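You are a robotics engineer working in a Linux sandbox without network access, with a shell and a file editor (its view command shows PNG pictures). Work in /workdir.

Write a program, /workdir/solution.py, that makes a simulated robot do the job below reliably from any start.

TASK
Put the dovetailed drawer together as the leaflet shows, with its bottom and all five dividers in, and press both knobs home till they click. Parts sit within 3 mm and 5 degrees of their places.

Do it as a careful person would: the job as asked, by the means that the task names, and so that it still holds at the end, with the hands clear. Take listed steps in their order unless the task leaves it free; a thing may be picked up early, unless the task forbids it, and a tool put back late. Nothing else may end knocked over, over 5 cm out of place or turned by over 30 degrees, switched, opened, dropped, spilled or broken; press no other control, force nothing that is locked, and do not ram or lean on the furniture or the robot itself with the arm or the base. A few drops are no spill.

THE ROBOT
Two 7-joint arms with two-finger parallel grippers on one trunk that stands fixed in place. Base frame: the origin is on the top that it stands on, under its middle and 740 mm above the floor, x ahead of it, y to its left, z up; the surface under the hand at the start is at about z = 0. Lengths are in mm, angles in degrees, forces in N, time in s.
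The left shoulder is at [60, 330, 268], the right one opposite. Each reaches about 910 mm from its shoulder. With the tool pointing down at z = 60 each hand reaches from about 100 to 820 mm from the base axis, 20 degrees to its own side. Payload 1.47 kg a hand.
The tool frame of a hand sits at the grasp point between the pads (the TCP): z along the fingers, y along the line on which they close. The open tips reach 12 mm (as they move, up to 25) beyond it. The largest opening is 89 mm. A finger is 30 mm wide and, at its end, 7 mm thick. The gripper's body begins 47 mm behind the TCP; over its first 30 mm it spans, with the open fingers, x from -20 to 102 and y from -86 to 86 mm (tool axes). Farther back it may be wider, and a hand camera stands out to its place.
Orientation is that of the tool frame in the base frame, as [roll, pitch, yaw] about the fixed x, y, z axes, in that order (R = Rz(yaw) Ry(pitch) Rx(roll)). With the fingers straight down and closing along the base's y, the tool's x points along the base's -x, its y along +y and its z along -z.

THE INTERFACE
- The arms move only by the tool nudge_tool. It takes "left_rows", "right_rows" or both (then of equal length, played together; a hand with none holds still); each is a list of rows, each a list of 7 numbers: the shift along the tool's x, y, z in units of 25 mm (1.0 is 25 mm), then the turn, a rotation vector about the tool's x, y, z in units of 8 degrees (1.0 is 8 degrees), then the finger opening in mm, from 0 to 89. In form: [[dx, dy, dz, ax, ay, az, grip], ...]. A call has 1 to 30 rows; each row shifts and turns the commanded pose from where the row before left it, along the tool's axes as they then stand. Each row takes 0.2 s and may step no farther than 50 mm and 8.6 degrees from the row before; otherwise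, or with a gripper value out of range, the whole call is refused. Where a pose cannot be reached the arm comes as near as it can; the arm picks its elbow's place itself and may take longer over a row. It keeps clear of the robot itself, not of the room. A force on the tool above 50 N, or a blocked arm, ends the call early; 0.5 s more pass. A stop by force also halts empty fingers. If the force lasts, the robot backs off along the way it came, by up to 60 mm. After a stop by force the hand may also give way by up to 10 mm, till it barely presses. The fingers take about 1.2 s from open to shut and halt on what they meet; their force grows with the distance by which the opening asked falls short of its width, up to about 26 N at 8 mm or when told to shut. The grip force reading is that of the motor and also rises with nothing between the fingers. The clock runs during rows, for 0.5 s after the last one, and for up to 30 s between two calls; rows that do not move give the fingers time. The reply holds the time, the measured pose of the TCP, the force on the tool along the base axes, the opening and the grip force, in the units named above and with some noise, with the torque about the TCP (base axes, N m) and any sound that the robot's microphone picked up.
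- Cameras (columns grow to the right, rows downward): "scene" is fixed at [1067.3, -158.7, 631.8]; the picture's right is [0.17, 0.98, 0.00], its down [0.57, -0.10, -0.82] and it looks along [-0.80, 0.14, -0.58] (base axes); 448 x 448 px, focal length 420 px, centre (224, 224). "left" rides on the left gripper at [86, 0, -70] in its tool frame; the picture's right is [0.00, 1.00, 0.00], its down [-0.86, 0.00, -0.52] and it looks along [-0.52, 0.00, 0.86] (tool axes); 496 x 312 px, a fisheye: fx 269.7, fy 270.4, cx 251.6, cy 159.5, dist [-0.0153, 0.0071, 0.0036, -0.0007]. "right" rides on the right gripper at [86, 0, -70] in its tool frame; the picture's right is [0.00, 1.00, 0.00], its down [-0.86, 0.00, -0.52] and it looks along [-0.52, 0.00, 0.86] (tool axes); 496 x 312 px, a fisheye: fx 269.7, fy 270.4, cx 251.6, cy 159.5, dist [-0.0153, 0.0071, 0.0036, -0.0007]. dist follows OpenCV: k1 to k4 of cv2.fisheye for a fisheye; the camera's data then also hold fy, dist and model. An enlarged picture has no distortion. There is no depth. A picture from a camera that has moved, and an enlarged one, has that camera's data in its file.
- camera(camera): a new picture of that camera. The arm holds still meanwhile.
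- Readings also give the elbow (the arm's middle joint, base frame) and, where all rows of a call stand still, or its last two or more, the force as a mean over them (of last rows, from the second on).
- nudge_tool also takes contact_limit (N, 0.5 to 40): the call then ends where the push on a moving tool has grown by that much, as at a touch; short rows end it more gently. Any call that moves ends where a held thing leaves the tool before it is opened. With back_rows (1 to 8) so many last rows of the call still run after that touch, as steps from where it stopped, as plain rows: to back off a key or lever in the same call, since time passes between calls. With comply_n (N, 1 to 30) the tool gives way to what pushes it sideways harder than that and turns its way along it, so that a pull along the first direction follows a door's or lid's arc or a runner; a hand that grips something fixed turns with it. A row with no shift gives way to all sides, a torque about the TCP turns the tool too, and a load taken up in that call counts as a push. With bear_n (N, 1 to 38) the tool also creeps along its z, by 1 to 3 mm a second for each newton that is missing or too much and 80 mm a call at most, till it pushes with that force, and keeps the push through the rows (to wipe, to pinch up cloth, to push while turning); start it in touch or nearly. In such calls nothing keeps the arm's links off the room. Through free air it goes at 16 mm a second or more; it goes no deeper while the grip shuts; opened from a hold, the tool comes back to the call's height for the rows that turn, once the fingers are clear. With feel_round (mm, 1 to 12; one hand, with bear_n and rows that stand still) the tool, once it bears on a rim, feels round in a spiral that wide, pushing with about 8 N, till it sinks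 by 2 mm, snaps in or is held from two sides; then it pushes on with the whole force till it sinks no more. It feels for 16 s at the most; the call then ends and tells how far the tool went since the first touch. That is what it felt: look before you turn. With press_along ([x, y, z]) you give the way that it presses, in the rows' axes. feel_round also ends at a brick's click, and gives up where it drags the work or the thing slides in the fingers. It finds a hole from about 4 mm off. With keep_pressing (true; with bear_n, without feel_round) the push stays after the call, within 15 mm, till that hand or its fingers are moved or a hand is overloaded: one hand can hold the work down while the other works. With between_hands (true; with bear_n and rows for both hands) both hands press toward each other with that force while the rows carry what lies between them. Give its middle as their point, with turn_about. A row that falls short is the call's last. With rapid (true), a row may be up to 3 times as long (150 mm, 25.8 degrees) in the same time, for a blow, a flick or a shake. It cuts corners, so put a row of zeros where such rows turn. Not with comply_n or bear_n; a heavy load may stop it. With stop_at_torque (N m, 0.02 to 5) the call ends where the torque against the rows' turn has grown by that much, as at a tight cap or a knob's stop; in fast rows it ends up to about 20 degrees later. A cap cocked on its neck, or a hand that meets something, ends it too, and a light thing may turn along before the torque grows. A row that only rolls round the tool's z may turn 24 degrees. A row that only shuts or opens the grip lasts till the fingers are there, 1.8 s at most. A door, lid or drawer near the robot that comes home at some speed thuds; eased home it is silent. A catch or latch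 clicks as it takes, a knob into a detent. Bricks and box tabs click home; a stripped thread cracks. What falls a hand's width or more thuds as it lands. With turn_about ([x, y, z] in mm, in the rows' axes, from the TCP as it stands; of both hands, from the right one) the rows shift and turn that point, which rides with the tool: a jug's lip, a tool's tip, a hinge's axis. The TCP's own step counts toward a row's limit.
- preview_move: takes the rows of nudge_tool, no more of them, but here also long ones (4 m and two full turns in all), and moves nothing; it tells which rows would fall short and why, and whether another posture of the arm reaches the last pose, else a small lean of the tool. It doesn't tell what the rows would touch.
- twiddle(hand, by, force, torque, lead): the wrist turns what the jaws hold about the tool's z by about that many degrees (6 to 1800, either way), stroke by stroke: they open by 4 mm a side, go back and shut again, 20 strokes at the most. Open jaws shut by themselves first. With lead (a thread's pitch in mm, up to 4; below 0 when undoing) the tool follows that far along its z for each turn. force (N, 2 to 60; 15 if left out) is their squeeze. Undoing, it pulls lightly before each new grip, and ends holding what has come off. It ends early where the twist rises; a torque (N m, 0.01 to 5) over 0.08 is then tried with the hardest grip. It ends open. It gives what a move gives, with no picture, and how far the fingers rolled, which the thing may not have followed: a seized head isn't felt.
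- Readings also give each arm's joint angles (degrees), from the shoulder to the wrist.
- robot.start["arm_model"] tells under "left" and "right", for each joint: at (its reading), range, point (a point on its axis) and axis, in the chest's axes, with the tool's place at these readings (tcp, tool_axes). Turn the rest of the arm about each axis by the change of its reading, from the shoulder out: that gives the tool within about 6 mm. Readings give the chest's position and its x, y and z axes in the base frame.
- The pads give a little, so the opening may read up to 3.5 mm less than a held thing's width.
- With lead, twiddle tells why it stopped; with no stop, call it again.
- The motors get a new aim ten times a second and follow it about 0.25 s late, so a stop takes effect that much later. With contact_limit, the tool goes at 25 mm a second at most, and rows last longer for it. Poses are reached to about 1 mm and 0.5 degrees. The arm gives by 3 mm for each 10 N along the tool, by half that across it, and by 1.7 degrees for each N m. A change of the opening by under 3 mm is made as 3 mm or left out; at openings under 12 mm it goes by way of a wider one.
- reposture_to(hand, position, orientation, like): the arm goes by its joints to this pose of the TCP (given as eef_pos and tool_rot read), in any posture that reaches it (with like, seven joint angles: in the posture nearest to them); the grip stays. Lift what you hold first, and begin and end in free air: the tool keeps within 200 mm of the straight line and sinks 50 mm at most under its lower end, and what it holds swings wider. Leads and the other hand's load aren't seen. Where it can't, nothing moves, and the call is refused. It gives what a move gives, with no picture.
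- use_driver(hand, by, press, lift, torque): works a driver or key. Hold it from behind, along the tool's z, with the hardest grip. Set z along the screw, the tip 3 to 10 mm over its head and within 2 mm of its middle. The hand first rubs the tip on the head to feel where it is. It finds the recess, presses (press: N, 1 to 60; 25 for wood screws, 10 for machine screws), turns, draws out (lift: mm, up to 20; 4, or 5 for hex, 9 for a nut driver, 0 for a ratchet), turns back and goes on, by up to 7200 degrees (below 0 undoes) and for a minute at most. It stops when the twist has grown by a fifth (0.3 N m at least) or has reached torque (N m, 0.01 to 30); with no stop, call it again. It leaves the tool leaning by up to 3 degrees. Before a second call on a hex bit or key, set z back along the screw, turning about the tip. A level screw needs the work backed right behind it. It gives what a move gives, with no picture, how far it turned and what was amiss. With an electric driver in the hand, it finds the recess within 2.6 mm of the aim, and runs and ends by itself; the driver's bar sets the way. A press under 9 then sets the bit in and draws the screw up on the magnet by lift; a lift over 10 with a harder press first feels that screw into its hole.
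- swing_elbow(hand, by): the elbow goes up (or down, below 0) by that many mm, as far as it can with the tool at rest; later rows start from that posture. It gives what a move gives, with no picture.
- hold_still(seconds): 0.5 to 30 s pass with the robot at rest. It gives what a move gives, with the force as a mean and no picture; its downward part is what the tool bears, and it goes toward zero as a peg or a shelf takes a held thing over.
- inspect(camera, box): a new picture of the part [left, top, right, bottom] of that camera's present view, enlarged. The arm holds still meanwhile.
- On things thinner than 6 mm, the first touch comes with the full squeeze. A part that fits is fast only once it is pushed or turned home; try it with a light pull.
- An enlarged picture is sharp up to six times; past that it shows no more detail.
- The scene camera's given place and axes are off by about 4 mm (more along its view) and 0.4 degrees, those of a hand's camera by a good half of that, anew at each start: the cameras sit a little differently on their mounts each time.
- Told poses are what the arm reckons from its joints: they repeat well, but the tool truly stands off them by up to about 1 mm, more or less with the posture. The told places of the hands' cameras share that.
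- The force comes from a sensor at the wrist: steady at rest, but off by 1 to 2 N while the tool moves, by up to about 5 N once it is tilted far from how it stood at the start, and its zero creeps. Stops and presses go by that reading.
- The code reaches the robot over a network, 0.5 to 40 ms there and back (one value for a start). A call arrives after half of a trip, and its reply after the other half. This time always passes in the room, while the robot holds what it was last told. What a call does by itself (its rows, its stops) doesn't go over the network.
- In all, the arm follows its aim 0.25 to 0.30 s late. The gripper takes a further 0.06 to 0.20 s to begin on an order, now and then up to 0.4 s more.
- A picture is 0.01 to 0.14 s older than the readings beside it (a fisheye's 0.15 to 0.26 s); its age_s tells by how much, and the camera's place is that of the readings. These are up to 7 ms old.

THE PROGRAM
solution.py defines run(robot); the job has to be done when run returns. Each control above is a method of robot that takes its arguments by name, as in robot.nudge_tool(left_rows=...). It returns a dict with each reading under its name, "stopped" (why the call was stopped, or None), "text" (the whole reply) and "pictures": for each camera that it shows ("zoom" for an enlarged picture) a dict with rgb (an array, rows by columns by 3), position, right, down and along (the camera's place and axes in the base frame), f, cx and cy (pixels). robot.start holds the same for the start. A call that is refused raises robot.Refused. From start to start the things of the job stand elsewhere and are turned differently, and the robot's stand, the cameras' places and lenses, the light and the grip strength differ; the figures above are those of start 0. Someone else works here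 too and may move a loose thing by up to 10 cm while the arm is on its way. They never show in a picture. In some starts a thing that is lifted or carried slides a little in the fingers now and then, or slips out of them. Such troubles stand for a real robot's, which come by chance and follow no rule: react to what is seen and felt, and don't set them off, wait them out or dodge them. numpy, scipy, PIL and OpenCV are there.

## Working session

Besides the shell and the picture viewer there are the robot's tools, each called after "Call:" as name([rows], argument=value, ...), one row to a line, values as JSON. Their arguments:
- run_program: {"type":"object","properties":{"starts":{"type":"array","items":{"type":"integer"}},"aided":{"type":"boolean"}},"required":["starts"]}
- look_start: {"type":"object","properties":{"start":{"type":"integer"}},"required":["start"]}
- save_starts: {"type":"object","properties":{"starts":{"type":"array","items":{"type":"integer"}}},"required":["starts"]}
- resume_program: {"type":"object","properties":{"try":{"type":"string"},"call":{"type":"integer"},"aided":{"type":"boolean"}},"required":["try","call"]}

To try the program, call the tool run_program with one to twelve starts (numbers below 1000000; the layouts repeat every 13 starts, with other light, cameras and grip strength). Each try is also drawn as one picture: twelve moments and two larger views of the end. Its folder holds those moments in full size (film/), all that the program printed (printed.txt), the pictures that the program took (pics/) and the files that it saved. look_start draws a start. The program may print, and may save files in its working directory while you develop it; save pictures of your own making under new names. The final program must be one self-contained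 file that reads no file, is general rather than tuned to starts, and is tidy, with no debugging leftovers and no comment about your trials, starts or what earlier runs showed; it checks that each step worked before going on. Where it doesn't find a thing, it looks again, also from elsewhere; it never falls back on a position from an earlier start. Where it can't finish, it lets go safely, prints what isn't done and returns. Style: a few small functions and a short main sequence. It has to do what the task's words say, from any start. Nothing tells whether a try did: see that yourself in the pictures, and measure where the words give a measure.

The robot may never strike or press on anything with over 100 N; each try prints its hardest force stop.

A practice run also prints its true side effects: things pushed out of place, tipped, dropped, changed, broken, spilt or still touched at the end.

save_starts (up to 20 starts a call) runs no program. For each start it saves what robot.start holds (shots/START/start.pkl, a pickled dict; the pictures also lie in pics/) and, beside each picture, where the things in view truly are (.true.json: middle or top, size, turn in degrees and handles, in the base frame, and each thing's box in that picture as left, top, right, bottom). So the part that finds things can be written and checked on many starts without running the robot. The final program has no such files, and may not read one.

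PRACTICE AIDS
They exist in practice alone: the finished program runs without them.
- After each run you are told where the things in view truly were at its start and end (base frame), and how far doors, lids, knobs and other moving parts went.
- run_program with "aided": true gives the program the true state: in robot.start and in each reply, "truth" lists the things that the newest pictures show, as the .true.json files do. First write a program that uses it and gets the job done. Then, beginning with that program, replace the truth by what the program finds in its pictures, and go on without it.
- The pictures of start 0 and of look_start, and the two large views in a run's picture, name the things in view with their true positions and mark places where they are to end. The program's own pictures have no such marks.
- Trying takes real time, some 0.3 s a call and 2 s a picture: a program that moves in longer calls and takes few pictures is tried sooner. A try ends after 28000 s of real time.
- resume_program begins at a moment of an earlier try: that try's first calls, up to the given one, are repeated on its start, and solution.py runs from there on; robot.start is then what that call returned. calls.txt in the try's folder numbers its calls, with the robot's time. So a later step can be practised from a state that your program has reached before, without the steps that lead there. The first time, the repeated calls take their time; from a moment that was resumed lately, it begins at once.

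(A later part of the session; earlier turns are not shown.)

```bash
cd /workdir; cat src/k_fit.py src/l_steps.py
```

```text
# ---------------------------------------------------------------- fitting a part into the drawer

def entry(part):
    """The shift from its seat at which the part is just clear of the drawer."""
    return np.array({"bottom": (0, 150, 0), "knob": (0, -15, 0)}.get(part.name, (0, 0, 66 - part.seat[2, 3])))


def guide(kit, part, y):
    """The drawer's pose as it counts for the part at this distance from the front: the sides may splay or sag."""
    if part in kit.sides + kit.knobs:
        return kit.drawer.world()
    frames, y = [side.world() @ inv(side.seat) for side in kit.sides], np.clip(y, 0, 144)
    a, b = (apply(T, (x, y, 10)) for T, x in zip(frames, (-SIDE_X, SIDE_X)))
    weights = (1, np.inf) if part.name in ("bottom", "short divider") else (np.inf, 1)
    T = pose(*(a + b) / 2)
    T[:3, :3] = Rotation.align_vectors([b - a, frames[0][:3, 1] + frames[1][:3, 1]], np.eye(3)[:2], weights)[0].as_matrix()
    return T @ pose(0, -y, -10)


def misfit(kit, part, seat):
    """How far each corner of the part is from its place; the corners that a side carries count from that side."""
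    places, carriers = apply(seat, part.corners()), [side.world() @ inv(side.seat) for side in kit.sides]
    frames = [kit.drawer.world()] * 2 if part in kit.sides + kit.knobs else carriers
    return np.where(places[:, :1] < 0, *[apply(inv(T) @ part.world(), part.corners()) for T in frames]) - places


def sight(arm, kit, search, spots=(), loose=None):
    """Measure the drawer, and a held or loose part, in the same pictures; with the other hand's too if it looks on."""
    tipped, views = kit.drawer.parent is not None, arm.look(*spots)
    free = {kit.drawer: (1.5, 1.5, 1.5, 0.7, 0.4, 0.5) if tipped else (1.5, 1.5, 0.7, 0, 0, 0.5)}
    if arm.other.watching:
        free[arm.other.witness] = 1.5, 1.5, 1.5, 0.3, 0.3, 0.3
        views += arm.other.look(*spots, camera=arm.other.witness)
    for side in kit.sides:
        if side.parent is kit.drawer:
            free[side] = (0, 0, 1.5, 0.3, 1, 0.7) if tipped else (0, 0, 0, 0, 0, 0.2 if kit.back.parent is kit.drawer else 0.7)
    if loose:
        free[loose] = 0.5, 0.5, 2, 0, 1, 0.3
    if arm.held:
        free[arm.held] = in_hand(arm.held)
    before = {side: side.local for side in kit.sides if side.parent is kit.drawer and side is not loose}
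    seen = refit(views, arm.cell.bodies, free, search, arm.held, [kit.front, arm.held, loose])
    for side in before:
        if gap(side.local, side.seat)[1] > 3.5:
            side.local = before[side]
    if arm.held and seen[arm.held] < SURE:
        raise Trouble(f"the {arm.held.name} is not to be seen between the fingers")
    if max(seen.get(board, 0) for board in kit.boards if board.parent is kit.drawer) < SURE:
        raise Trouble("the drawer is not where it was")
    if loose and seen[loose] < SURE:
        loose.attach(None)
        raise Trouble(f"the {loose.name} is not in its seat")


class Corners:
    """Leads the two corners of a held sheet in by feel, one after the other, so gently that it does not turn in the fingers."""

    TOUCH = 0.9
    TRIES = (0, 0), (0, 1.3), (0, -1.3), (1, 0.6), (1, -0.6), (1, 2.4), (1, -2.4), (2, 1.5), (2, 0), (1, 3.6), (1, -3.6)

    def __init__(self, line):
        self.arm, self.length, self.depth = line.arm, line.part.size[0], 16 if line.part.name == "bottom" else 10
        self.frame = line.place(line.start) @ inv(line.part.seat) @ line.seat
        self.tool = inv(self.frame) @ self.arm.aim
        self.shifts, self.loads = np.zeros((2, 2, 3))  # of each corner: along the sheet, through it and outward
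        self.arm.move(wait=3)
        self.zero = np.array([self.arm.force, self.arm.torque])

    def step(self):
        """Bring the corners to their shifts, and feel the load on each."""
        _, swing, lean = np.degrees((self.shifts[1] - self.shifts[0]) / self.length)
        T = self.frame @ pose(*self.shifts.mean(0), ry=-lean, rz=swing) @ self.tool
        if not self.arm.move(T, wait=3) or gap(T, self.arm.hand.local)[0] > 4:
            self.arm.refused.append(self.arm.q)
            raise Trouble(f"the {self.arm.name} arm does not follow")
        force, torque = ([self.arm.force, self.arm.torque] - self.zero) @ self.frame[:3, :3]
        moment = torque + np.cross(apply(inv(self.frame), self.arm.hand.local[:3, 3]), force)
        self.loads = force / 2 + np.outer((-1, 1), np.cross(moment, (1, 0, 0))) / self.length
        print("CORNER", self.shifts.ravel(), self.loads.ravel())

    def enter(self, k):
        """Lead corner k in; where it is stopped, lift it off and try a little to one side, or away from its end."""
        start, depth = self.shifts[k, :2].copy(), self.depth
        for inward, across in self.TRIES:
            self.shifts[:, 0], self.shifts[k:, 1] = start[0] + inward * (-1) ** k, start[1] + across
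            self.step()
            while self.loads[:, 2].sum() < self.TOUCH:
                if self.shifts[k, 2] <= -depth:
                    return True
                self.shifts[k, 2] -= 1
                self.step()
            depth = max(depth, 4 - self.shifts[k, 2])
            if depth > self.depth + 8:
                break
            self.shifts[k, 2] += 2.5
            self.step()
        return False

    def lead_in(self, first, second, across):
        """Returns whether both corners are in. Each comes so far inside its end's place: the first makes room for the second."""
        self.shifts[:, :2] = first, across
        if not self.enter(0):
            return False
        for shift in np.linspace(self.shifts[0, 0], -second, 7)[1:]:
            if self.loads[:, 0].sum() < self.TOUCH:
                self.shifts[:, 0] = shift
                self.step()
        if not self.enter(1):
            return False
        self.shifts[:, 2] = self.shifts[:, 2].min()
        for _ in range(4):
            self.shifts[:, 0] += np.clip(0.3 * self.loads[:, 0].sum() - 0.3 * self.shifts[0, 0], -0.7, 0.7)
            self.shifts[:, 1] += 0.4 * self.loads[:, 1]
            self.step()
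        return True


class Insertion:
    """The line along which the held part goes into its seat; places on it count in mm before the seat."""

    def __init__(self, arm, kit, seat):
        self.arm, self.kit, self.seat, self.part = arm, kit, seat, arm.held
        self.start = norm(entry(self.part))
        self.out = entry(self.part) / self.start
        if not arm.move(self.place(self.start + 12) @ inv(self.part.local), step=5, contact_limit=7):
            raise Trouble(f"the {self.part.name} meets something on its way")

    def place(self, before):
        T = pose(*self.out * before) @ self.seat
        return guide(self.kit, self.part, T[1, 3]) @ T

    def outward(self):
        return (self.place(1) - self.place(0))[:3, 3]

    def standing(self):
        """How far before its seat each corner of the part is, and how far the worst is off its line."""
        errors = misfit(self.kit, self.part, self.seat)
        return errors @ self.out, abs(errors - np.outer(errors @ self.out, self.out)).max()

    def go(self, before, step, **options):
        """Move straight along the line, till the part's foremost corner is so far before its seat."""
        return self.arm.move(pose(*self.outward() * (before - self.standing()[0].min())) @ self.arm.aim, step=step, **options)

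    def line_up(self):
        """Stand the part just before the entry, by what the cameras see of both."""
        for search in (4, 0, 0):
            sight(self.arm, self.kit, search, ends(self.part, 0))
            lead = apply(self.part.local, (29, 0, 0) if self.part in self.kit.knobs else (0, 0, 0))
            T = self.place(self.start) @ inv(self.part.local)
            change = norm(apply(T, lead) - apply(self.arm.hand.local, lead))
            self.arm.steer(T, lead, self.outward())
            if change < 1.5 and not search:
                break

    def feel(self):
        """Bear lightly where the part has caught, and go from side to side. Returns whether it has sunk."""
        caught = self.standing()[0].mean()
        for along, width in ((0, 1.6), (0, 2.4), (1, 2.4), (0, 3.2)):
            T = self.arm.aim
            self.arm.move(T @ pose(along, width), T @ pose(-along, -width), T, step=0.45, bear_n=3)
            print("FEEL", round(caught, 1), self.standing()[0].mean().round(1), self.arm.force)
            if caught - self.standing()[0].mean() > max(2, 1.5 * self.arm.force[2]):
                return True
        return False

    def push(self):
        """Go on to the seat, and look. Returns whether the part got there."""
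        knob = self.part in self.kit.knobs
        for _ in range(2 if knob else 3):
            self.go(-8, 1.2, contact_limit=10 if knob else 5)
            sight(self.arm, self.kit, 4, ends(self.part))
            left, astray = self.standing()
            print("LEFT", self.part.name, left[[0, 4]], astray.round(1))
            if max(left.mean() + 0.5, astray) < {"bottom": 9, "knob": 6}.get(self.part.name, 3.5):
                return True
            if not (knob or self.feel()):
                break
        return False

    def slide_home(self):
        """Bring the lined-up part into its seat and let go of it; where it catches, back out and line it up afresh."""
        spread = norm(np.subtract(*[apply(side.world(), (76, 0, 10)) for side in self.kit.sides])) - 2 * SIDE_X
        insets = {"bottom": (2.4 - spread / 2, 1.5 - spread / 2, 0.6), "long divider": (0.8, 1.2, 0),
                  "short divider": (1.5, 1.9, 0)}.get(self.part.name)
        try:
            for tries_left in range(1 if self.part is self.kit.bottom else 3)[::-1]:
                if (insets is None or Corners(self).lead_in(*insets)) and self.push():
                    let_go(self.arm, self.kit.drawer)
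                    return self.assume_home()
                if tries_left:
                    self.go(self.start + 4, 4)
                    self.line_up()
            raise Trouble(f"the {self.part.name} does not go in")
        finally:
            if self.arm.held:
                self.go(self.start + 15, 4)

    def assume_home(self):
        self.part.local = inv(self.kit.drawer.world()) @ self.place(0)

    def make_sure(self):
        """Look whether the board that was let go is home; where an end stands out, press it with the shut fingers."""
        arm, part = self.arm, self.part
        arm.move(arm.aim @ pose(z=-60), step=10)
        above = arm.aim
        for _ in range(4):
            sight(arm, self.kit, 4, ends(part), part)
            proud, astray = self.standing()
            print("PROUD", part.name, proud[[1, 5]], astray.round(1))
            if proud.max() < 2.2 and astray < 4.5:
                return self.assume_home()
            flip = 0 if above[:3, 0] @ part.world()[:3, 0] < 0 else 180
            T = part.world() @ pose(0.55 * part.corners()[np.argmax(proud), 0], 0, part.size[2] + 25, rz=flip) @ DOWN
            arm.move(T @ pose(z=-8), grip=0, wait=4)
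            arm.move(T @ pose(z=proud.max() + 6), step=1.2, contact_limit=12)
            arm.move(T @ pose(z=-8), above)
            self.assume_home()
        part.attach(None)
        raise Trouble(f"the {part.name} does not go home")


# ---------------------------------------------------------------- the steps of the leaflet

def fetch(cell, kit, part):
    """Get the part into a hand that can bring it to its seat."""
    def plan():
        bodies = [b for b in cell.bodies if b is not part]
        picks = [(0, arm, inv(part.local)) for arm in cell.arms if arm.held is part] or ways_to_pick(cell, part, bodies)
        return best_way(cell, kit, kit.drawer.world(), part, bodies, picks)

    if part.world()[0, 3] < -2000 or kit.drawer.local is LOST:
        raise Trouble(f"the {'drawer' if kit.drawer.local is LOST else part.name} is not to be seen")
    way = plan()
    if way.cost > 20 and part in kit.knobs and part.parent is None:
        relay(cell, kit, part)
        way = plan()
    if way.arm is None:
        raise Trouble(f"no arm can bring the {part.name} to its place")
    if not way.picker.held:
        pick(way.picker, part, way.hold)
    for giver in (way.picker, way.picker.other)[:way.passes]:
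        hand_over(giver, way.grasp)
    return way


def free_places(cell, kit, part, arm):
    """Places on the table with room for the part, handy for this arm, and the bodies that are in the way there."""
    site = Body("site", boxes=[((-116, -75, 0), (116, 150, 62))], local=kit.drawer.world())
    others = [p for p in cell.parts if p is not part] + [site]
    spots = cell.ground.SPOTS[::4, ::4].reshape(-1, 3)
    lack = np.maximum(part.size[0] / 2 + 30 - cell.ground.at(free_room(cell, others), spots), 0)
    order = np.argsort(10 * lack + norm(spots - (380, 0.4 * arm.chain.point[0, 1], 0), axis=1))
    places = [pose(*spot, rz=yaw_of(site.local) + 90 + yaw) for spot in spots[order[:8]] for yaw in (0, 60, -60)]
    return places, others + [cell.stand, cell.top]


def relay(cell, kit, knob):
    """Lay a knob at a free spot from which it can be taken to its hole."""
    upright = grasps(knob)[0]
    user = best_way(cell, kit, kit.drawer.world(), knob, [cell.stand, cell.top], [(0, arm, upright) for arm in cell.arms]).arm
    places, bodies = free_places(cell, kit, knob, user or cell.arms[0])
    picks, best = ways_to_pick(cell, knob, bodies[:-3] + bodies[-2:])[:3], (HOPELESS, None, None, None)
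    for goal in (place @ Knob.LYING for place in places):
        cost = lambda arm, hold: arm.plan([goal @ hold, backed_off(goal @ hold)], 50, bodies=bodies, other_q=ASIDE)[0]
        if user and picks and best[0] > 5 + picks[0][0] and (later := cost(user, upright)) < 10:
            best = min([best] + [(later + now + cost(arm, hold), arm, hold, goal) for now, arm, hold in picks], key=lambda b: b[0])
    _, arm, hold, goal = best
    if arm is None:
        raise Trouble("a knob lies where no arm can take it")
    pick(arm, knob, hold)
    put_down(arm, goal @ hold @ knob.local)


def set_aside(cell, kit, arm):
    """Put the held part down at a free spot."""
    part = arm.held
    places, bodies = free_places(cell, kit, part, arm)
    level = raised(DOWN, -apply(DOWN @ part.local, part.corners())[:, 2].min())
    T = min((place @ level for place in places), key=lambda T: arm.plan([T, raised(T, 130)], arm.opening + 12, bodies=bodies)[0])
    put_down(arm, T @ part.local)


def stand_front(cell, kit, front):
    if front.local is not LOST and front.parent is None:
        kit.drawer.local = choose_site(cell, kit)
        for knob in kit.knobs:
            if (abs(apply(inv(kit.drawer.local), knob.world()[:3, 3])[:2] - (0, 45)) < (145, 135)).all():
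                relay(cell, kit, knob)
    put_down(fetch(cell, kit, front).arm, kit.drawer.world() @ front.seat)
    kit.drawer.local = front.world() @ inv(front.seat)
    front.attach(kit.drawer)


def approach(cell, kit, part):
    """Fetch a part and line it up with its seat, while the other hand's camera looks on. Returns its line of insertion."""
    way, site = fetch(cell, kit, part), kit.drawer.world()
    cell.go(way.arm, way_in(site, part, way.seat, inv(part.local)), part.size[1] + 6)
    sight(way.arm, kit, 6)
    line = Insertion(way.arm, kit, way.seat)
    T = line.place(0)
    if part in kit.knobs:
        cell.watch(way.arm, apply(T, (10, 0, 0)), (yaw_of(T) - 75, yaw_of(T) + 75))
    else:
        cell.watch(way.arm, T[:3, 3] * (1, 1, 0) + (0, 0, 65), (yaw_of(T) + 90, yaw_of(T) - 90))
    line.line_up()
    return line


def drop_in(cell, kit, part):
    line = approach(cell, kit, part)
    line.slide_home()
    line.make_sure()
    line.arm.move(raised(line.arm.aim, 70))


@contextmanager
def tipped_up(holder, kit, grasp):
    """Hold the drawer by its front with its rear raised, so that a hand can come level with the grooves."""
    sight(holder, kit, 5)
    site, offset = kit.drawer.world(), close_on(holder, kit.front, grasp)
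    kit.drawer.attach(holder.hand)
    holder.watching, holder.held, holder.witness.local = True, kit.drawer, np.eye(4)
    arc = [offset @ tilted(site, angle) @ kit.front.seat @ grasp for angle in range(0, TILT + 1, 2)]
    try:
        if not holder.move(*arc):
            raise Trouble("the drawer cannot be tipped")
        for side in kit.sides:
            side.local = side.local @ inv(side.pivot) @ pose(ry=2) @ side.pivot
        yield
    finally:
        holder.other.move(holder.other.aim @ pose(z=-15), raised(holder.other.aim @ pose(z=-15), 60))
        holder.move(*[T for T in arc[::-1] if gap(T, arc[0])[1] < gap(holder.aim, arc[0])[1] + 1])
        holder.watching, holder.held, kit.drawer.parent, kit.drawer.local = False, None, None, site
        for side in kit.sides:
            side.local = side.seat
        holder.move(grip=32, wait=1)
        holder.move(raised(holder.aim, 130))


def slide_in_bottom(cell, kit, bottom):
    way, site = fetch(cell, kit, bottom), kit.drawer.world()
    arm, holder = way.arm, way.arm.other
    cell.go(arm, way_in(site, bottom, way.seat, inv(bottom.local)), 12)
    holder.move(grip=36, wait=1)
    cell.go(holder, way.aid, 36, without=kit.front)
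    with tipped_up(holder, kit, inv(site @ kit.front.seat) @ way.aid[1]):
        for search in (6, 3):
            sight(arm, kit, search, [(apply(side.world(), (76, 0, 25)), 80) for side in kit.sides])
        line = Insertion(arm, kit, way.seat)
        line.line_up()
        line.slide_home()
        arm.move(arm.aim @ pose(z=-45), step=10)
    bottom.local = way.seat
    sight(holder, kit, 5)


def brace(arm, kit, knob):
    """Stand the shut fingers behind the back, in line with the knob."""
    site, T = kit.drawer.local, backing(knob.seat[0, 3])
    arm.move(grip=0, wait=1)
    arm.cell.go(arm, [site @ T, raised(site @ T, 130)], 0, without=kit.back)
    sight(arm, kit, 4)
    T, kit.drawer.local = kit.drawer.local @ T, site
    arm.move(raised(T, 60) @ pose(x=4))
    if not arm.move(T @ pose(x=4), step=4, contact_limit=6):
        raise Trouble("there is no room behind the drawer")
    arm.move(T)


def press(arm, kit, knob):
    """Press the knob that sits in its hole with the shut fingers, till it clicks."""
    site = kit.drawer.world()
    for force in (24, 32, 38, 38):
        arm.move(site @ pressing(knob, 14), step=4)
        if arm.clicked:
            break
        arm.move(grip=0, wait=1)
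        if arm.move(site @ pressing(knob, -6 - 0.8 * force), step=1.5, contact_limit=force) and norm(arm.force) < 8:
            knob.attach(None)
            raise Trouble("a knob is not in its hole")
        print("KNOB", force, arm.clicked, (inv(site @ pressing(knob, 0)) @ arm.hand.local)[:3, 3])
    knob.pressed = arm.clicked
    for hand, back, up in ((arm, 10, 110), (arm.other, 6, 130)):
        hand.move(hand.aim @ pose(back), raised(hand.aim @ pose(back), up))
    if not knob.pressed:
        raise Trouble("a knob does not click")


def set_knob(cell, kit, knob):
    """Put the knob in its hole and press it home, against the other hand."""
    line = approach(cell, kit, knob)
    brace(line.arm.other, kit, knob)
    line.arm.clicked = False
    line.slide_home()
    press(line.arm, kit, knob)


def press_again(cell, kit, knob):
    """Press home a knob that has been left in its hole."""
    site, bodies = kit.drawer.world(), [b for b in cell.bodies if b is not knob]
    arm = best_way(cell, kit, site, knob, bodies, [(0, a, grasps(knob)[0]) for a in cell.arms]).arm or cell.arms[0]
    brace(arm.other, kit, knob)
    cell.go(arm, [site @ pressing(knob, 0), site @ pressing(knob, 14), raised(site @ pressing(knob, 14), 110)], 0, alone=False)
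    sight(arm, kit, 5)
    arm.move(kit.drawer.world() @ pressing(knob, 14))
    arm.clicked = False
    press(arm, kit, knob)


# ---------------------------------------------------------------- the job

def leaflet(kit):
    """The steps in their order, each with its part."""
    return ([(stand_front, kit.front)] + [(drop_in, side) for side in kit.sides] + [(slide_in_bottom, kit.bottom)]
            + [(drop_in, part) for part in [kit.back] + kit.dividers] + [(set_knob, knob) for knob in kit.knobs])


def assemble(cell, kit):
    """Do the steps that are still to be done."""
    for step, part in leaflet(kit):
        if part.parent is not kit.drawer:
            step(cell, kit, part)
        elif part in kit.knobs and not part.pressed:
            press_again(cell, kit, part)


def stand_clear(cell):
    """Draw both hands back from the work, and rest the arms."""
    for arm in sorted(cell.arms, key=lambda arm: arm.held is not None):
        if not arm.held and arm.grip < arm.opening - 3:
            arm.move(grip=min(arm.opening + 12, 89), wait=1)
        if arm.aim[2, 3] < 170 or arm.aim[2, 2] > -0.5:
            arm.move(arm.aim @ pose(z=-100), step=15)
    for arm in sorted(cell.arms, key=lambda arm: -arm.aim[2, 3]):
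        cell.rest(arm)


def prepare(cell, kit, setbacks):
    """Make ready for another go: a held part gets a few tries, else everything is looked for afresh."""
    if setbacks:
        stand_clear(cell)
    for arm in cell.arms:
        if arm.held and arm.held is not kit.bottom and setbacks[-3:] == [arm.held] * 3:
            set_aside(cell, kit, arm)
    if not any(arm.held for arm in cell.arms):
        take_stock(cell, kit)


def finish(cell, kit):
    """Put down what is still held, take the hands clear and say what is not done."""
    for _ in range(3):
        try:
            stand_clear(cell)
            for arm in (arm for arm in cell.arms if arm.held):
                set_aside(cell, kit, arm)
                cell.rest(arm)
            break
        except (Trouble, cell.robot.Refused) as trouble:
            print(f"Setback: {trouble}.")
    missing = [p.name for _, p in leaflet(kit) if p.parent is not kit.drawer or p in kit.knobs and not p.pressed]
    print(f"Not done: {', '.join(missing)}." if missing else "The drawer is together, and both knobs are home.")


def run(robot):
    cell, kit, setbacks = Cell(robot), Kit(), []
    while len(setbacks) < 10:
        try:
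            prepare(cell, kit, setbacks)
            assemble(cell, kit)
            break
        except (Trouble, robot.Refused) as trouble:
            print(f"Setback: {trouble}.")
            setbacks.append(cell.arms[0].held or cell.arms[1].held)
    finish(cell, kit)
```

```bash
cd /workdir; cat src/e_arm.py; cat dev/trace.py; cat src/a_geom.py
```

```text
def tip_reach(opening):
    """How far the fingertips reach beyond the TCP."""
    return np.interp(opening, (25, 40, 60, 89), (25, 24.1, 20.8, 12.4))


def hand_shape(opening):
    """Balls (x, y, z, radius) and boxes that cover a hand, in its tool frame."""
    y, tip, knuckle = opening / 2, tip_reach(opening), np.interp(opening, (0, 36, 89), (44, 60, 79))
    balls = [(0, 0, -70, 24), (86, 0, -70, 24), (55, 0, -95, 24), (-55, 0, -110, 24)]
    boxes = [((-22, -52, -150), (22, 52, -47))]
    for s in (-1, 1):
        balls += [(x, s * (y + out), tip - z, r) for x in (-10, 0, 10) for out, z, r in ((3.5, 4, 4), (6, 16, 7), (6, 29, 7))]
        balls += [(0, s * (y + 12), tip - 46, 14), (0, s * (y + 26), tip - 63, 14), (0, s * knuckle, -43 - y ** 2 / 73, 12)]
        balls += [(-9, s * 39, -60, 15), (9, s * 39, -60, 15), (0, s * 30, -75, 24), (0, s * 15, -105, 42)]
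        boxes += [np.sort([(-17, s * (y - 1.5), tip + 2), (17, s * (y + 10), tip - 42)], 0),
                  np.sort([(-12, s * y, tip - 4), (12, s * (y + 17), -50)], 0)]
    return np.array(balls), np.array(boxes)


def spacing(a, b):
    """All distances between two stacks of point sets."""
    return np.sqrt(abs((a ** 2).sum(2)[:, :, None] - 2 * a @ b.transpose(0, 2, 1) + (b ** 2).sum(2)[:, None]))


AWAY = pose(120, 0, 40)  # a step out of the narrow places between the shoulders
ASIDE = "aside"  # stands for the posture of an arm that will make way


class Arm:
    """One arm with its hand and camera: its readings, its moves and what they would run into."""

    def __init__(self, cell, name):
        start = cell.robot.start
        self.cell, self.name, self.hand = cell, name, Body(name)
        self.held, self.watching, self.clicked = None, False, False
        self.home, self.homes, self.refused = None, [], []
        self.chain = Chain(start["arm_model"][name], np.array(start["chest position"]))
        self.read(start)
        self.aim, self.grip = self.hand.local, min(89, self.opening)
        self.mount = inv(self.hand.local) @ camera_pose(start["pictures"][name])
        self.camera = Body("camera", local=self.mount, parent=self.hand)
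        self.camera.table_tones = []
        self.witness = Body("witness", parent=self.camera)  # the camera as it stands for the other arm's reckoning
        _, shoulder, upper, elbow, _, wrist, flange = self.chain.point
        inward, bend = np.array([0, -np.sign(shoulder[1]), 0]), flange - (0, 0, 97)
        foot, neck, forearm = shoulder * (1, 1, 0) + (9, 0, 0), shoulder + (0, 0, 110), wrist - (0, 0, 262)
        tubes = [(0, foot + (0, 0, 20), foot + (0, 0, 50), 74, 2), (0, foot + (0, 0, 95), foot, 66, 1),
                 (0, shoulder * (1, 1, 0.53), shoulder - (0, 0, 70), 56, 2), (0, shoulder - 18 * inward, shoulder, 56, 1),
                 (1, shoulder + 73 * inward, neck + 73 * inward, 54, 3), (1, neck, upper - (0, 0, 60), 52, 3),
                 (2, elbow + 20 * inward, elbow - 62 * inward, 55, 2),
                 (3, (elbow + forearm) / 2 - 64 * inward, forearm - 64 * inward, 53, 2), (3, forearm, wrist - (0, 0, 90), 50, 4),
                 (4, wrist - (0, 0, 70) - 45 * inward, wrist - 55 * inward, 47, 2),
                 (5, wrist + 15 * inward, bend - (0, 0, 10), 48, 2), (5, bend + (0, 0, 45), flange, 48, 2)]
        self.link = np.array([link for link, _, _, _, n in tubes for _ in range(n)])
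        self.tubes = np.array([(*p, r) for _, a, b, r, n in tubes for p in np.linspace(a, b, n)])

    def read(self, reply):
        get = lambda key: np.array(reply[f"{self.name}_{key}"])
        self.hand.local = pose(*get("eef_pos"), *get("tool_rot"))
        self.q, self.opening = get("joint angles"), float(get("opening"))
        self.force, self.torque = get("ft_force"), 1000 * get("ft_torque")
        self.hand.boxes = hand_shape(self.opening)[1]

    @property
    def other(self):
        return next(arm for arm in self.cell.arms if arm is not self)

    def balls(self, q, opening, load=None):
        """Centres and radii of balls that cover the arm in each posture, with the part that it carries."""
        hand = hand_shape(opening)[0]
        if load is not None:
            hand = np.vstack([hand, np.insert(apply(load.local, load.points[::7]), 3, 3, axis=1)])
        balls = np.vstack([self.tubes, hand])
        M = self.chain.links(q)[:, np.r_[self.link, [7] * len(hand)]]
        return np.einsum("nbij,bj->nbi", M[..., :3, :3], balls[:, :3]) + M[..., :3, 3], balls[:, 3]

    def clashes(self, q, opening, load=None, bodies=None, other_q=None, margin=8, swung=True):
        """How badly each posture runs into known things, the robot itself and the unknown. A swing needs more room."""
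        centres, radii = self.balls(q, opening, load)
        link = np.r_[self.link, [7] * (len(radii) - len(self.link))]
        folded = (spacing(centres[:, link > 3], centres[:, link < 2]) - radii[link < 2] - radii[link > 3, None]).min((1, 2))
        centres, radii = centres[:, link > 1], radii[link > 1]
        room = np.full(centres.shape[:2], 1e3)
        for body in self.cell.bodies if bodies is None else bodies:
            if body.rides(self.hand) or body is self.other.hand:
                continue
            local = apply(inv(body.world()), centres)
            for low, high in body.boxes:
                out = np.maximum(low - local, local - high)
                room = np.minimum(room, norm(np.maximum(out, 0), axis=2) + np.minimum(out.max(2), 0) - radii)
        postures = self.other.homes if other_q is ASIDE else np.array([self.other.q if other_q is None else other_q])
        theirs, sizes = self.other.balls(postures, self.other.opening)
        n = len(self.tubes) if other_q is ASIDE else None
        sizes[3:] += 9
        apart = np.max([(spacing(centres, balls[None, :n]) - sizes[:n] - radii[:, None]).min((1, 2)) for balls in theirs], 0)
        own = np.min([folded - (5 if swung else 20), apart - 5, (norm(centres[..., :2], axis=2) - radii).min(1) - 20], 0)
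        cramped = np.maximum(30 * swung - own, 0) ** 2 / 4 ** swung + np.clip(20 - own, 0, 20) ** 2 / 25
        bumped = sum(50 * (norm(centres - place, axis=2) - radii < 40).any(1) for place in self.cell.bumps)
        return np.array([(np.maximum(margin - room, 0) ** 2 / 25 + np.maximum(2 - room, 0) ** 2).sum(1),
                         np.minimum(cramped, 120 + cramped / 20),  # the robot itself refuses what is truly too near
                         self.cell.ground.risk(centres, radii + margin - 8) + bumped])

    def clash(self, q, opening, **scene):
        return self.clashes(q, opening, **scene).sum(0)

    def lowness(self, q):
        """The cost of coming down to where a loose thing may have been moved."""
        centres, radii = self.balls(q, self.opening, self.held)
        return np.clip(120 - (centres[..., 2] - radii)[:, len(self.tubes):].min(1), 0, 60) / 3

    def plan(self, poses, opening, **scene):
        """The cost and the postures of the best way to lead the tool through these poses, to one that it can swing to."""
        q, ok = self.chain.solve(poses[0], np.vstack([self.chain.seeds(poses[0]), self.q]))
        q, path, worst, best = q[ok], [], 0, (1e4, None)
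        legs = [[poses[0]] + [T for A, B in zip(poses, poses[1:]) for T in between(A, B, 50, 15)]]
        for leg in legs + [between(poses[-1], AWAY @ poses[-1], 50, 15)] * (len(poses) > 1) if ok.any() else ():
            for T in leg:
                q, ok = self.chain.solve(T, q, 6)
                failed = 1e4 * ~ok + sum(35 * (abs(q - bad).max(1) < 20) for bad in self.refused[-5:])
                worst = np.maximum(worst, failed + self.chain.strain(q) + self.clash(q, opening, swung=False, **scene))
                path.append(q)
            cost = np.maximum(worst, self.clash(q, opening, **scene))
            k = np.argmin(cost + abs(q - self.q).max(1) / 400)
            if best[1] is None or cost[k] < best[0] - 5:
                best = cost[k], np.array(path)[:, k]
            if best[0] < worst.min() + 5:
                break
        return best

    def stations(self, ends, rng):
        """The two end postures, and a cloud of others about them, above them and toward the resting postures."""
        tools = self.chain.links(ends)[:, 7]
        lifted = [self.chain.solve(pose(x, 0, z) @ tools, ends, 15)[0] for x, z in product((0, 120), (100, 250))]
        anchors = np.vstack([ends, ends, ends, *lifted, self.homes])
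        a, b = anchors[rng.integers(len(anchors), size=(2, 400))]
        cloud = a + (b - a) * rng.uniform(size=(400, 1)) + rng.normal(size=(400, 7)) * rng.uniform(0, 30, (400, 1))
        return np.vstack([anchors[4:], np.clip(cloud, *self.chain.range.T)])

    def route(self, goal, attempt=0):
        """Postures to pass through, straight in the joints, to come to the goal clear of everything; or None."""
        ends = np.array([self.q, goal])
        clashes = lambda q: np.vstack([self.clashes(q, self.opening, self.held, margin=30), self.lowness(q)])
        allowed = clashes(ends)

        def excess(q):
            nearness = np.maximum(1 - spacing(q[None], ends[None]) / 40, 0)
            return np.maximum(clashes(q) - (allowed[:, None] * nearness).max(2), 0).sum(0)

        along = lambda a, b: excess(np.linspace(a, b, int(norm(b - a) / 5) + 3)).max()
        if not attempt and along(*ends) < 1:
            return ends
        nodes = self.stations(ends, np.random.default_rng(attempt))
        price = (excess(nodes) + self.chain.strain(nodes) / 2) * (np.arange(len(nodes)) > 1)
        weights, checked, best = (spacing(nodes[None], nodes[None])[0] / 100) ** 2 + 0.6 + price, {}, (np.inf, None)
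        weights[0, 1] += 50 * attempt
        for _ in range(120):
            before, legs = dijkstra(weights, indices=0, return_predecessors=True)[1], [(1, 1)]
            while legs[0][0]:
                legs.insert(0, (before[legs[0][0]], legs[0][0]))
            fresh = [leg for leg in legs[:-1] if leg not in checked]
            for leg in fresh:
                checked[leg] = along(*nodes[list(leg)])
                weights[leg] += checked[leg]
            best = min(best, (sum(checked[leg] for leg in legs[:-1]), nodes[[a for a, _ in legs]]), key=lambda entry: entry[0])
            if not fresh or best[0] < 1:
                break
        return best[1] if best[0] < 40 else None

    def swing(self, goal):
        """Go by the joints to a posture; where the robot refuses a leg, try another route. Returns whether it got there."""
        self.watching, away = False, self.chain.solve(AWAY @ self.aim, self.q[None], 10)[0][0]
        if np.subtract(*self.clash(np.array([self.q, away]), self.opening, bodies=[])) > 15:
            self.move(AWAY @ self.aim)
        for attempt in range(3):
            way, leg = self.route(goal, attempt), 30 if attempt else 70
            if way is not None and all(self.take_posture(q) for a, b in zip(way, way[1:])
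                                       for q in np.linspace(a, b, int(abs(b - a).max() // leg) + 2)[1:]):
                return True
        self.refused.append(goal)
        return False

    def reposture(self, q):
        """Returns the robot's reply, or None if it refuses."""
        T = self.chain.links(q[None])[0, 7]
        try:
            reply = self.cell.call("reposture_to", hand=self.name, position=T[:3, 3].tolist(),
                                   orientation=angles_of(T), like=q.tolist())
        except self.cell.robot.Refused:
            return None
        self.aim = self.hand.local if reply["stopped"] else T
        self.check_hold()
        return reply

    def take_posture(self, q):
        """Swing one leg. A hand that meets something goes back, and the place is avoided from then on."""
        before, reply = self.q, self.reposture(q)
        if reply and ("force" in str(reply["stopped"]) or norm(self.force) > 15):
            self.cell.bumps += [self.hand.local[:3, 3], self.camera.world()[:3, 3]]
            self.reposture(before)
            self.cell.choose_homes()
            raise Trouble(f"the {self.name} hand has met something")
        return bool(reply) and not reply["stopped"]

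    def move(self, *poses, step=30, turn=6, grip=None, wait=0, **options):
        """Lead the tool straight through these poses. Returns False if a touch ended the move."""
        self.grip = self.grip if grip is None else grip
        path = [self.aim] + [T for A, B in zip((self.aim, *poses), poses) for T in between(A, B, step, turn)]
        path += path[-1:] * wait
        shifts = [inv(A) @ B for A, B in zip(path, path[1:])]
        rows = [[*(S[:3, 3] / 25).tolist(), *(np.degrees(turn_of(S[:3, :3])) / 8).tolist(), self.grip] for S in shifts]
        for first in range(0, len(rows), 30):
            reply = self.cell.call("nudge_tool", **{f"{self.name}_rows": rows[first:first + 30]}, **options)
            goal = path[min(first + 30, len(rows))]
            self.clicked |= any(sound in str(reply.get("heard")) for sound in ("snap", "click"))
            if "contact_limit" in options and "out of reach" in reply["text"]:
                self.refused.append(self.q)
            stopped = reply["stopped"] or gap(goal, self.hand.local)[0] > 12
            self.aim = self.hand.local if stopped or "bear_n" in options else goal
            self.check_hold()
            if stopped:
                return False
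        return True

    def check_hold(self):
        if self.held and self.opening < 1.5:
            part, self.held = self.held, None
            part.attach(None)
            raise Trouble(f"the {part.name} has slipped out of the {self.name} hand")

    def steer(self, T, point=(0, 0, 0), along=(0, 0, 1)):
        """Go to a pose, till a point of the tool is on the line through its place. Returns the offset of the aim."""
        offset = np.zeros(3)
        for tolerance in (0.4, 0.5, 0.6, 0.7, 0.8, 0.8):
            self.move(pose(*offset) @ T, step=15, turn=3)
            miss = apply(T, point) - apply(self.hand.local, point)
            if norm(np.cross(miss, along)) < tolerance:
                break
            offset = np.clip(offset + 0.5 * miss, -1.5, 1.5)
        return self.aim @ inv(T)

    def look(self, *spots, camera=None):
        """Views from the hand's camera: the whole picture, and an enlarged one for each (point, width) in it."""
        def view(picture):
            hands = {self.hand: camera_pose(picture) @ inv(self.mount), self.other.hand: self.other.hand.local}
            return View(picture, camera or self.camera, hands)

        self.cell.call("hold_still", seconds=0.5)
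        views = [view(self.cell.robot.camera(camera=self.name)["pictures"][self.name])]
        whole, frame = views[0], np.array(views[0].tones.shape[1::-1])
        for point, width in (spot for spot in spots if whole.inside(whole.project([spot[0]]), -20)[0]):
            half = np.clip(width / 2 * whole.picture["f"] / norm(apply(whole.frame(), point)), 40, frame[1] / 2)
            middle = np.clip(whole.project([point])[0], half, frame - half)
            box = [*(middle - half).tolist(), *(middle + half).tolist()]
            views.append(view(self.cell.robot.inspect(camera=self.name, box=box)["pictures"]["zoom"]))
        return views

    def scan(self):
        """A wide view to search in."""
        balls = [ball for arm in self.cell.arms for ball in zip(arm.balls(arm.q[None], 0)[0][0], arm.tubes[:, 3].clip(0, 56) - 5)]
        return self.look()[0].prepare([self.cell.stand, self.hand, self.other.hand], balls)


# ---- development tracing
import glob, pickle, time, traceback, builtins
np.set_printoptions(precision=1, suppress=True, linewidth=200)
def six(T): return np.r_[T[:3,3],angles_of(T)]
class Spy:
    def __init__(s,robot,n=0): s.r=robot; s.n=n; s.start=robot.start; s.Refused=robot.Refused; s.seen=[]; s.last=s.start; s.t=0
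    def __getattr__(s,tool):
        def f(**a):
            s.n+=1
            try: r=getattr(s.r,tool)(**a)
            except s.Refused as e: s.n-=1; log('REFUSED',tool,e,np.array(a.get('like',0)),np.array(s.last[a.get('hand','left')+'_joint angles']),a.get('hand'),np.array(s.last[('right' if a.get('hand')=='left' else 'left')+'_joint angles'])); raise
            s.t=r.get('time',s.t); s.last=r if 'time' in r else s.last
            for k,p in (r.get('pictures') or {}).items(): p['file']=f'{s.n:03d}_{k}'
            if r.get('truth') and tool=='camera': s.seen=r['truth']
            if tool in('nudge_tool','reposture_to'):
                h=a.get('hand') or ('left' if 'left_rows' in a else 'right')
                extra={k:v for k,v in r.items() if 'sound' in k or 'heard' in k}
                rows=a.get(h+'_rows',[])
                log(f"   {tool[:5]} {h[0]} n{len(rows)} lim{a.get('contact_limit')} pos {np.array(r[h+'_eef_pos'])} rot {np.array(r[h+'_tool_rot'])} F {np.array(r[h+'_ft_force'])} M {r[h+'_ft_torque']} o {r[h+'_opening']} q {np.array(r[h+'_joint angles']).round().astype(int)}",r['stopped'] or '',extra or '',[l for l in r['text'].split('\n') if not l.startswith(('time','left_','right_','stops so far','chest','left joints','right joints'))] or '')
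            return r
        return f
LOG=open('log.txt','w'); FITS=[]; DEV={}
def log(*a): builtins.print(DEV['spy'].n,f"{DEV['spy'].t:.0f}s",*a,file=LOG,flush=True)
def say(*a): log(*a); builtins.print(*a)
def print(*a): (say if str(a[0]).startswith(('Setback','Not done','The drawer')) else log)(*a,*([f"@{DEV['spy'].n}"] if str(a[0]).startswith('Setback') else []))
def everything(): return DEV['kit'].parts+[DEV['kit'].drawer]+[x for a in DEV['cell'].arms for x in(a.hand,a.camera,a.witness)]
def snapshot():
    B=everything(); return [(b.local,None if b.parent is None else B.index(b.parent),b.pivot,b.boxes) for b in B]
TRUE={'front':'oak drawer front','left side':'left drawer side','right side':'right drawer side','back':'drawer back','bottom':'plywood drawer bottom','knob':'walnut knob'}
def versus(b):
    ts=[t for t in getattr(DEV['spy'],'seen',[]) if t['name']==TRUE.get(b.name,b.name)]
    if not ts: return ''
    W=b.world(); c=apply(W,(11,0,0) if b.name=='knob' else b.middle); t=min(ts,key=lambda t:norm(c-t['centre']))
    return f"err {W[:3,:3].T@(c-t['centre'])} yaw {(yaw_of(W)-t['yaw']+45)%90-45:.1f} tilt {t['tilt']}"
_fit=fit
def fit(views,bodies,free,search=0,shown=None):
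    if not DEV.get('on'): return _fit(views,bodies,free,search,shown)
    B=everything(); before=snapshot(); old={b:b.local for b in free}; r=_fit(views,bodies,free,search,shown)
    FITS.append(dict(views=[({k:v for k,v in w.picture.items() if k!='rgb'},B.index(w.camera),{B.index(h):T for h,T in w.hands.items()}) for w in views],before=before,after=snapshot(),free={B.index(b):u for b,u in free.items()},search=search,n=DEV['spy'].n))
    if len(free)==1 and tuple(list(free.values())[0])==(3,1,3,0.3,3,0.3): FITS.pop(); return r
    log(f'FIT#{len(FITS)-1}',len(views),'views;',*[f'{b.name}: moved {six(b.pivot@inv(old[b])@b.local@inv(b.pivot))};' for b in free])
    for b,v in r.items(): log(f'       {b.name} {share(v):.2f}',versus(b))
    return r
def traced(name):
    f=globals()[name]
    def g(*a,**k):
        tag=[x.name for x in a if isinstance(x,(Body,Arm))]
        if name in STEPS:
            DEV['on']=True; c=DEV['cell']
            pickle.dump(dict(n=DEV['spy'].n,bodies=snapshot(),arms=[(x.aim,x.grip,x.mount,x.home,x.camera.table_tones) for x in c.arms],q=[x.q for x in c.arms],pressed=[k.pressed for k in DEV['kit'].knobs]),open(f"state_{DEV['spy'].n}.pkl",'wb'))
            if not DEV.get('g'): DEV['g']=1; pickle.dump({k:v.astype(np.float32) if v.dtype==float else v for k,v in c.ground.__dict__.items()},open(f"ground_{DEV['spy'].n}.pkl",'wb'))
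        if name=='take_stock': DEV['on']=False; DEV['g']=0
        log('>>',name,*tag); r=f(*a,**k); log('<<',name,*tag,r if isinstance(r,(bool,np.bool_)) else ''); return r
    globals()[name]=g
STEPS=[n for n in('stand_front','drop_in','slide_in_bottom','set_knob','press_again') if n in globals()]
for _n in STEPS+[n for n in('take_stock','choose_site','pick','put_down','hand_over','meeting','relay','set_aside','stand_clear','finish') if n in globals()]: traced(_n)
_plan,_route=Arm.plan,Arm.route
def route(s,goal,attempt=0):
    t=time.process_time(); r=_route(s,goal,attempt)
    if r is None or len(r)>2: log('ROUTE',s.name,attempt,None if r is None else len(r),s.q.round(),goal.round(),f'{time.process_time()-t:.1f}s',*([s.clashes(np.linspace(s.q,goal,9),s.opening,s.held,margin=30).round().astype(int).tolist()] if r is None else []))
    return r
Arm.route=route
_go=Cell.go
def go(s,arm,poses,opening,**k):
    try: return _go(s,arm,poses,opening,**k)
    except Trouble:
        B=[b for b in s.bodies if b is not k.get('without')]
        for oq in (ASIDE,None):
            cost,path=arm.plan(poses,opening,bodies=B,other_q=oq); log('GOFAIL',oq,cost,*([] if path is None else [arm.clashes(path,opening,bodies=B,other_q=oq).max(1),path[-1],six(poses[0])]))
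        raise
Cell.go=go
_prep=prepare
def prepare(c,k,s):
    if len(s)>DEV.get('max',6): raise SystemError('too many setbacks')
    return _prep(c,k,s)
_Cell,_Kit,_run=Cell,Kit,run
def Cell(r): DEV['cell']=_Cell(r); return DEV['cell']
def Kit(): DEV['kit']=_Kit(); return DEV['kit']
def resumed(robot):
    cell,kit=Cell(robot),Kit(); cell.parts=kit.parts; D=f'/workdir/runs/{RESUME[0]}'
    S=pickle.load(open(f'{D}/state_{RESUME[1]}.pkl','rb')); B=everything()
    for b,(T,p,pv,bx) in zip(B,S['bodies']): b.local,b.parent,b.pivot=T,None if p is None else B[p],pv
    for a,s in zip(cell.arms,S['arms']): a.aim,a.grip,a.mount,a.home,a.camera.table_tones=s
    cell.ground.__dict__.update({k:v.astype(float) if v.dtype==np.float32 else v for k,v in pickle.load(open(max([f for f in glob.glob(D+'/ground_*.pkl') if int(f.split('_')[-1][:-4])<=RESUME[1]] or [D+'/ground.pkl'],key=lambda f:(len(f),f)),'rb')).items()})
    for k,p in zip(kit.knobs,S.get('pressed',(0,0))): k.pressed=p
    for b in B:
        if b.local[0,3]<-2900: b.local=LOST
    cell.call('hold_still',seconds=0.5); cell.choose_homes()
    _p=prepare; globals().update(Cell=lambda r:cell,Kit=lambda:kit,prepare=lambda c,k,s:s and _p(c,k,s)); _run(robot)
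def run(robot):
    DEV['spy']=Spy(robot)
    if 'RESUME' in globals(): DEV['spy'].start=DEV['spy'].last=pickle.load(open(f'/workdir/runs/{RESUME[0]}/start.pkl','rb')); DEV['spy'].n=RESUME[1]
    pickle.dump(DEV['spy'].start,open('start.pkl','wb'))
    try: (resumed if 'RESUME' in globals() else _run)(DEV['spy'])
    except Exception as e: say('ENDED',DEV['spy'].n,repr(e)); log(traceback.format_exc())
    c=DEV['cell']; pickle.dump(FITS,open('fits.pkl','wb'))
    pickle.dump([({k:v for k,v in w.picture.items() if k!='rgb'},w.camera.parent.name,{b.name:T for b,T in w.hands.items()},np.packbits(w.own)) for w in c.views],open('views.pkl','wb'))
    builtins.print('calls',DEV['spy'].n,'t',DEV['spy'].t)
"""Builds the dovetailed drawer with two arms.

The hand cameras survey the table; each part is found by laying a model of its edges on the pictures. The parts then go
in as the leaflet shows, lined up by sight and led in by feel. A step that fails raises Trouble: the hands draw back,
the table is surveyed again, and the work goes on from what is found.
"""

from collections import namedtuple
from contextlib import contextmanager
from itertools import product

import cv2
import numpy as np
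from scipy import ndimage
from scipy.sparse.csgraph import dijkstra
from scipy.spatial.transform import Rotation

inv = np.linalg.inv
norm = np.linalg.norm


class Trouble(Exception):
    """A step did not work."""


# ---------------------------------------------------------------- poses (4 x 4, mm and degrees)

def pose(x=0.0, y=0.0, z=0.0, rx=0.0, ry=0.0, rz=0.0):
    T = np.eye(4)
    T[:3, :3] = Rotation.from_euler("xyz", [rx, ry, rz], degrees=True).as_matrix()
    T[:3, 3] = x, y, z
    return T


def apply(T, points):
    return np.asarray(points, float) @ T[:3, :3].T + T[:3, 3]


def raised(T, height):
    return pose(z=height) @ T


def turn_of(R):
    return Rotation.from_matrix(R).as_rotvec()


def yaw_of(T):
    return np.degrees(np.arctan2(T[1, 0], T[0, 0]))


def angles_of(T):
    pitch = np.degrees(np.arctan2(-T[2, 0], np.hypot(T[0, 0], T[1, 0])))
    rest = inv(pose(ry=pitch, rz=yaw_of(T))) @ T
    return [float(angle) for angle in (np.degrees(np.arctan2(rest[2, 1], rest[1, 1])), pitch, yaw_of(T))]


def gap(A, B):
    """Distance and angle between two poses."""
    return norm(A[:3, 3] - B[:3, 3]), np.degrees(norm(turn_of(A[:3, :3].T @ B[:3, :3])))


def between(A, B, step, turn):
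    """Poses from A (left out) to B, no farther apart than step and turn."""
    distance, angle = gap(A, B)
    n, spin = max(1, int(np.ceil(max(distance / step, angle / turn)))), turn_of(A[:3, :3].T @ B[:3, :3])
    poses = np.linspace(A, B, n + 1)
    poses[:, :3, :3] = A[:3, :3] @ Rotation.from_rotvec(np.linspace(0 * spin, spin, n + 1)).as_matrix()
    return list(poses[1:])


DOWN = pose(ry=180)  # the tool pointing down, its camera looking along x
```

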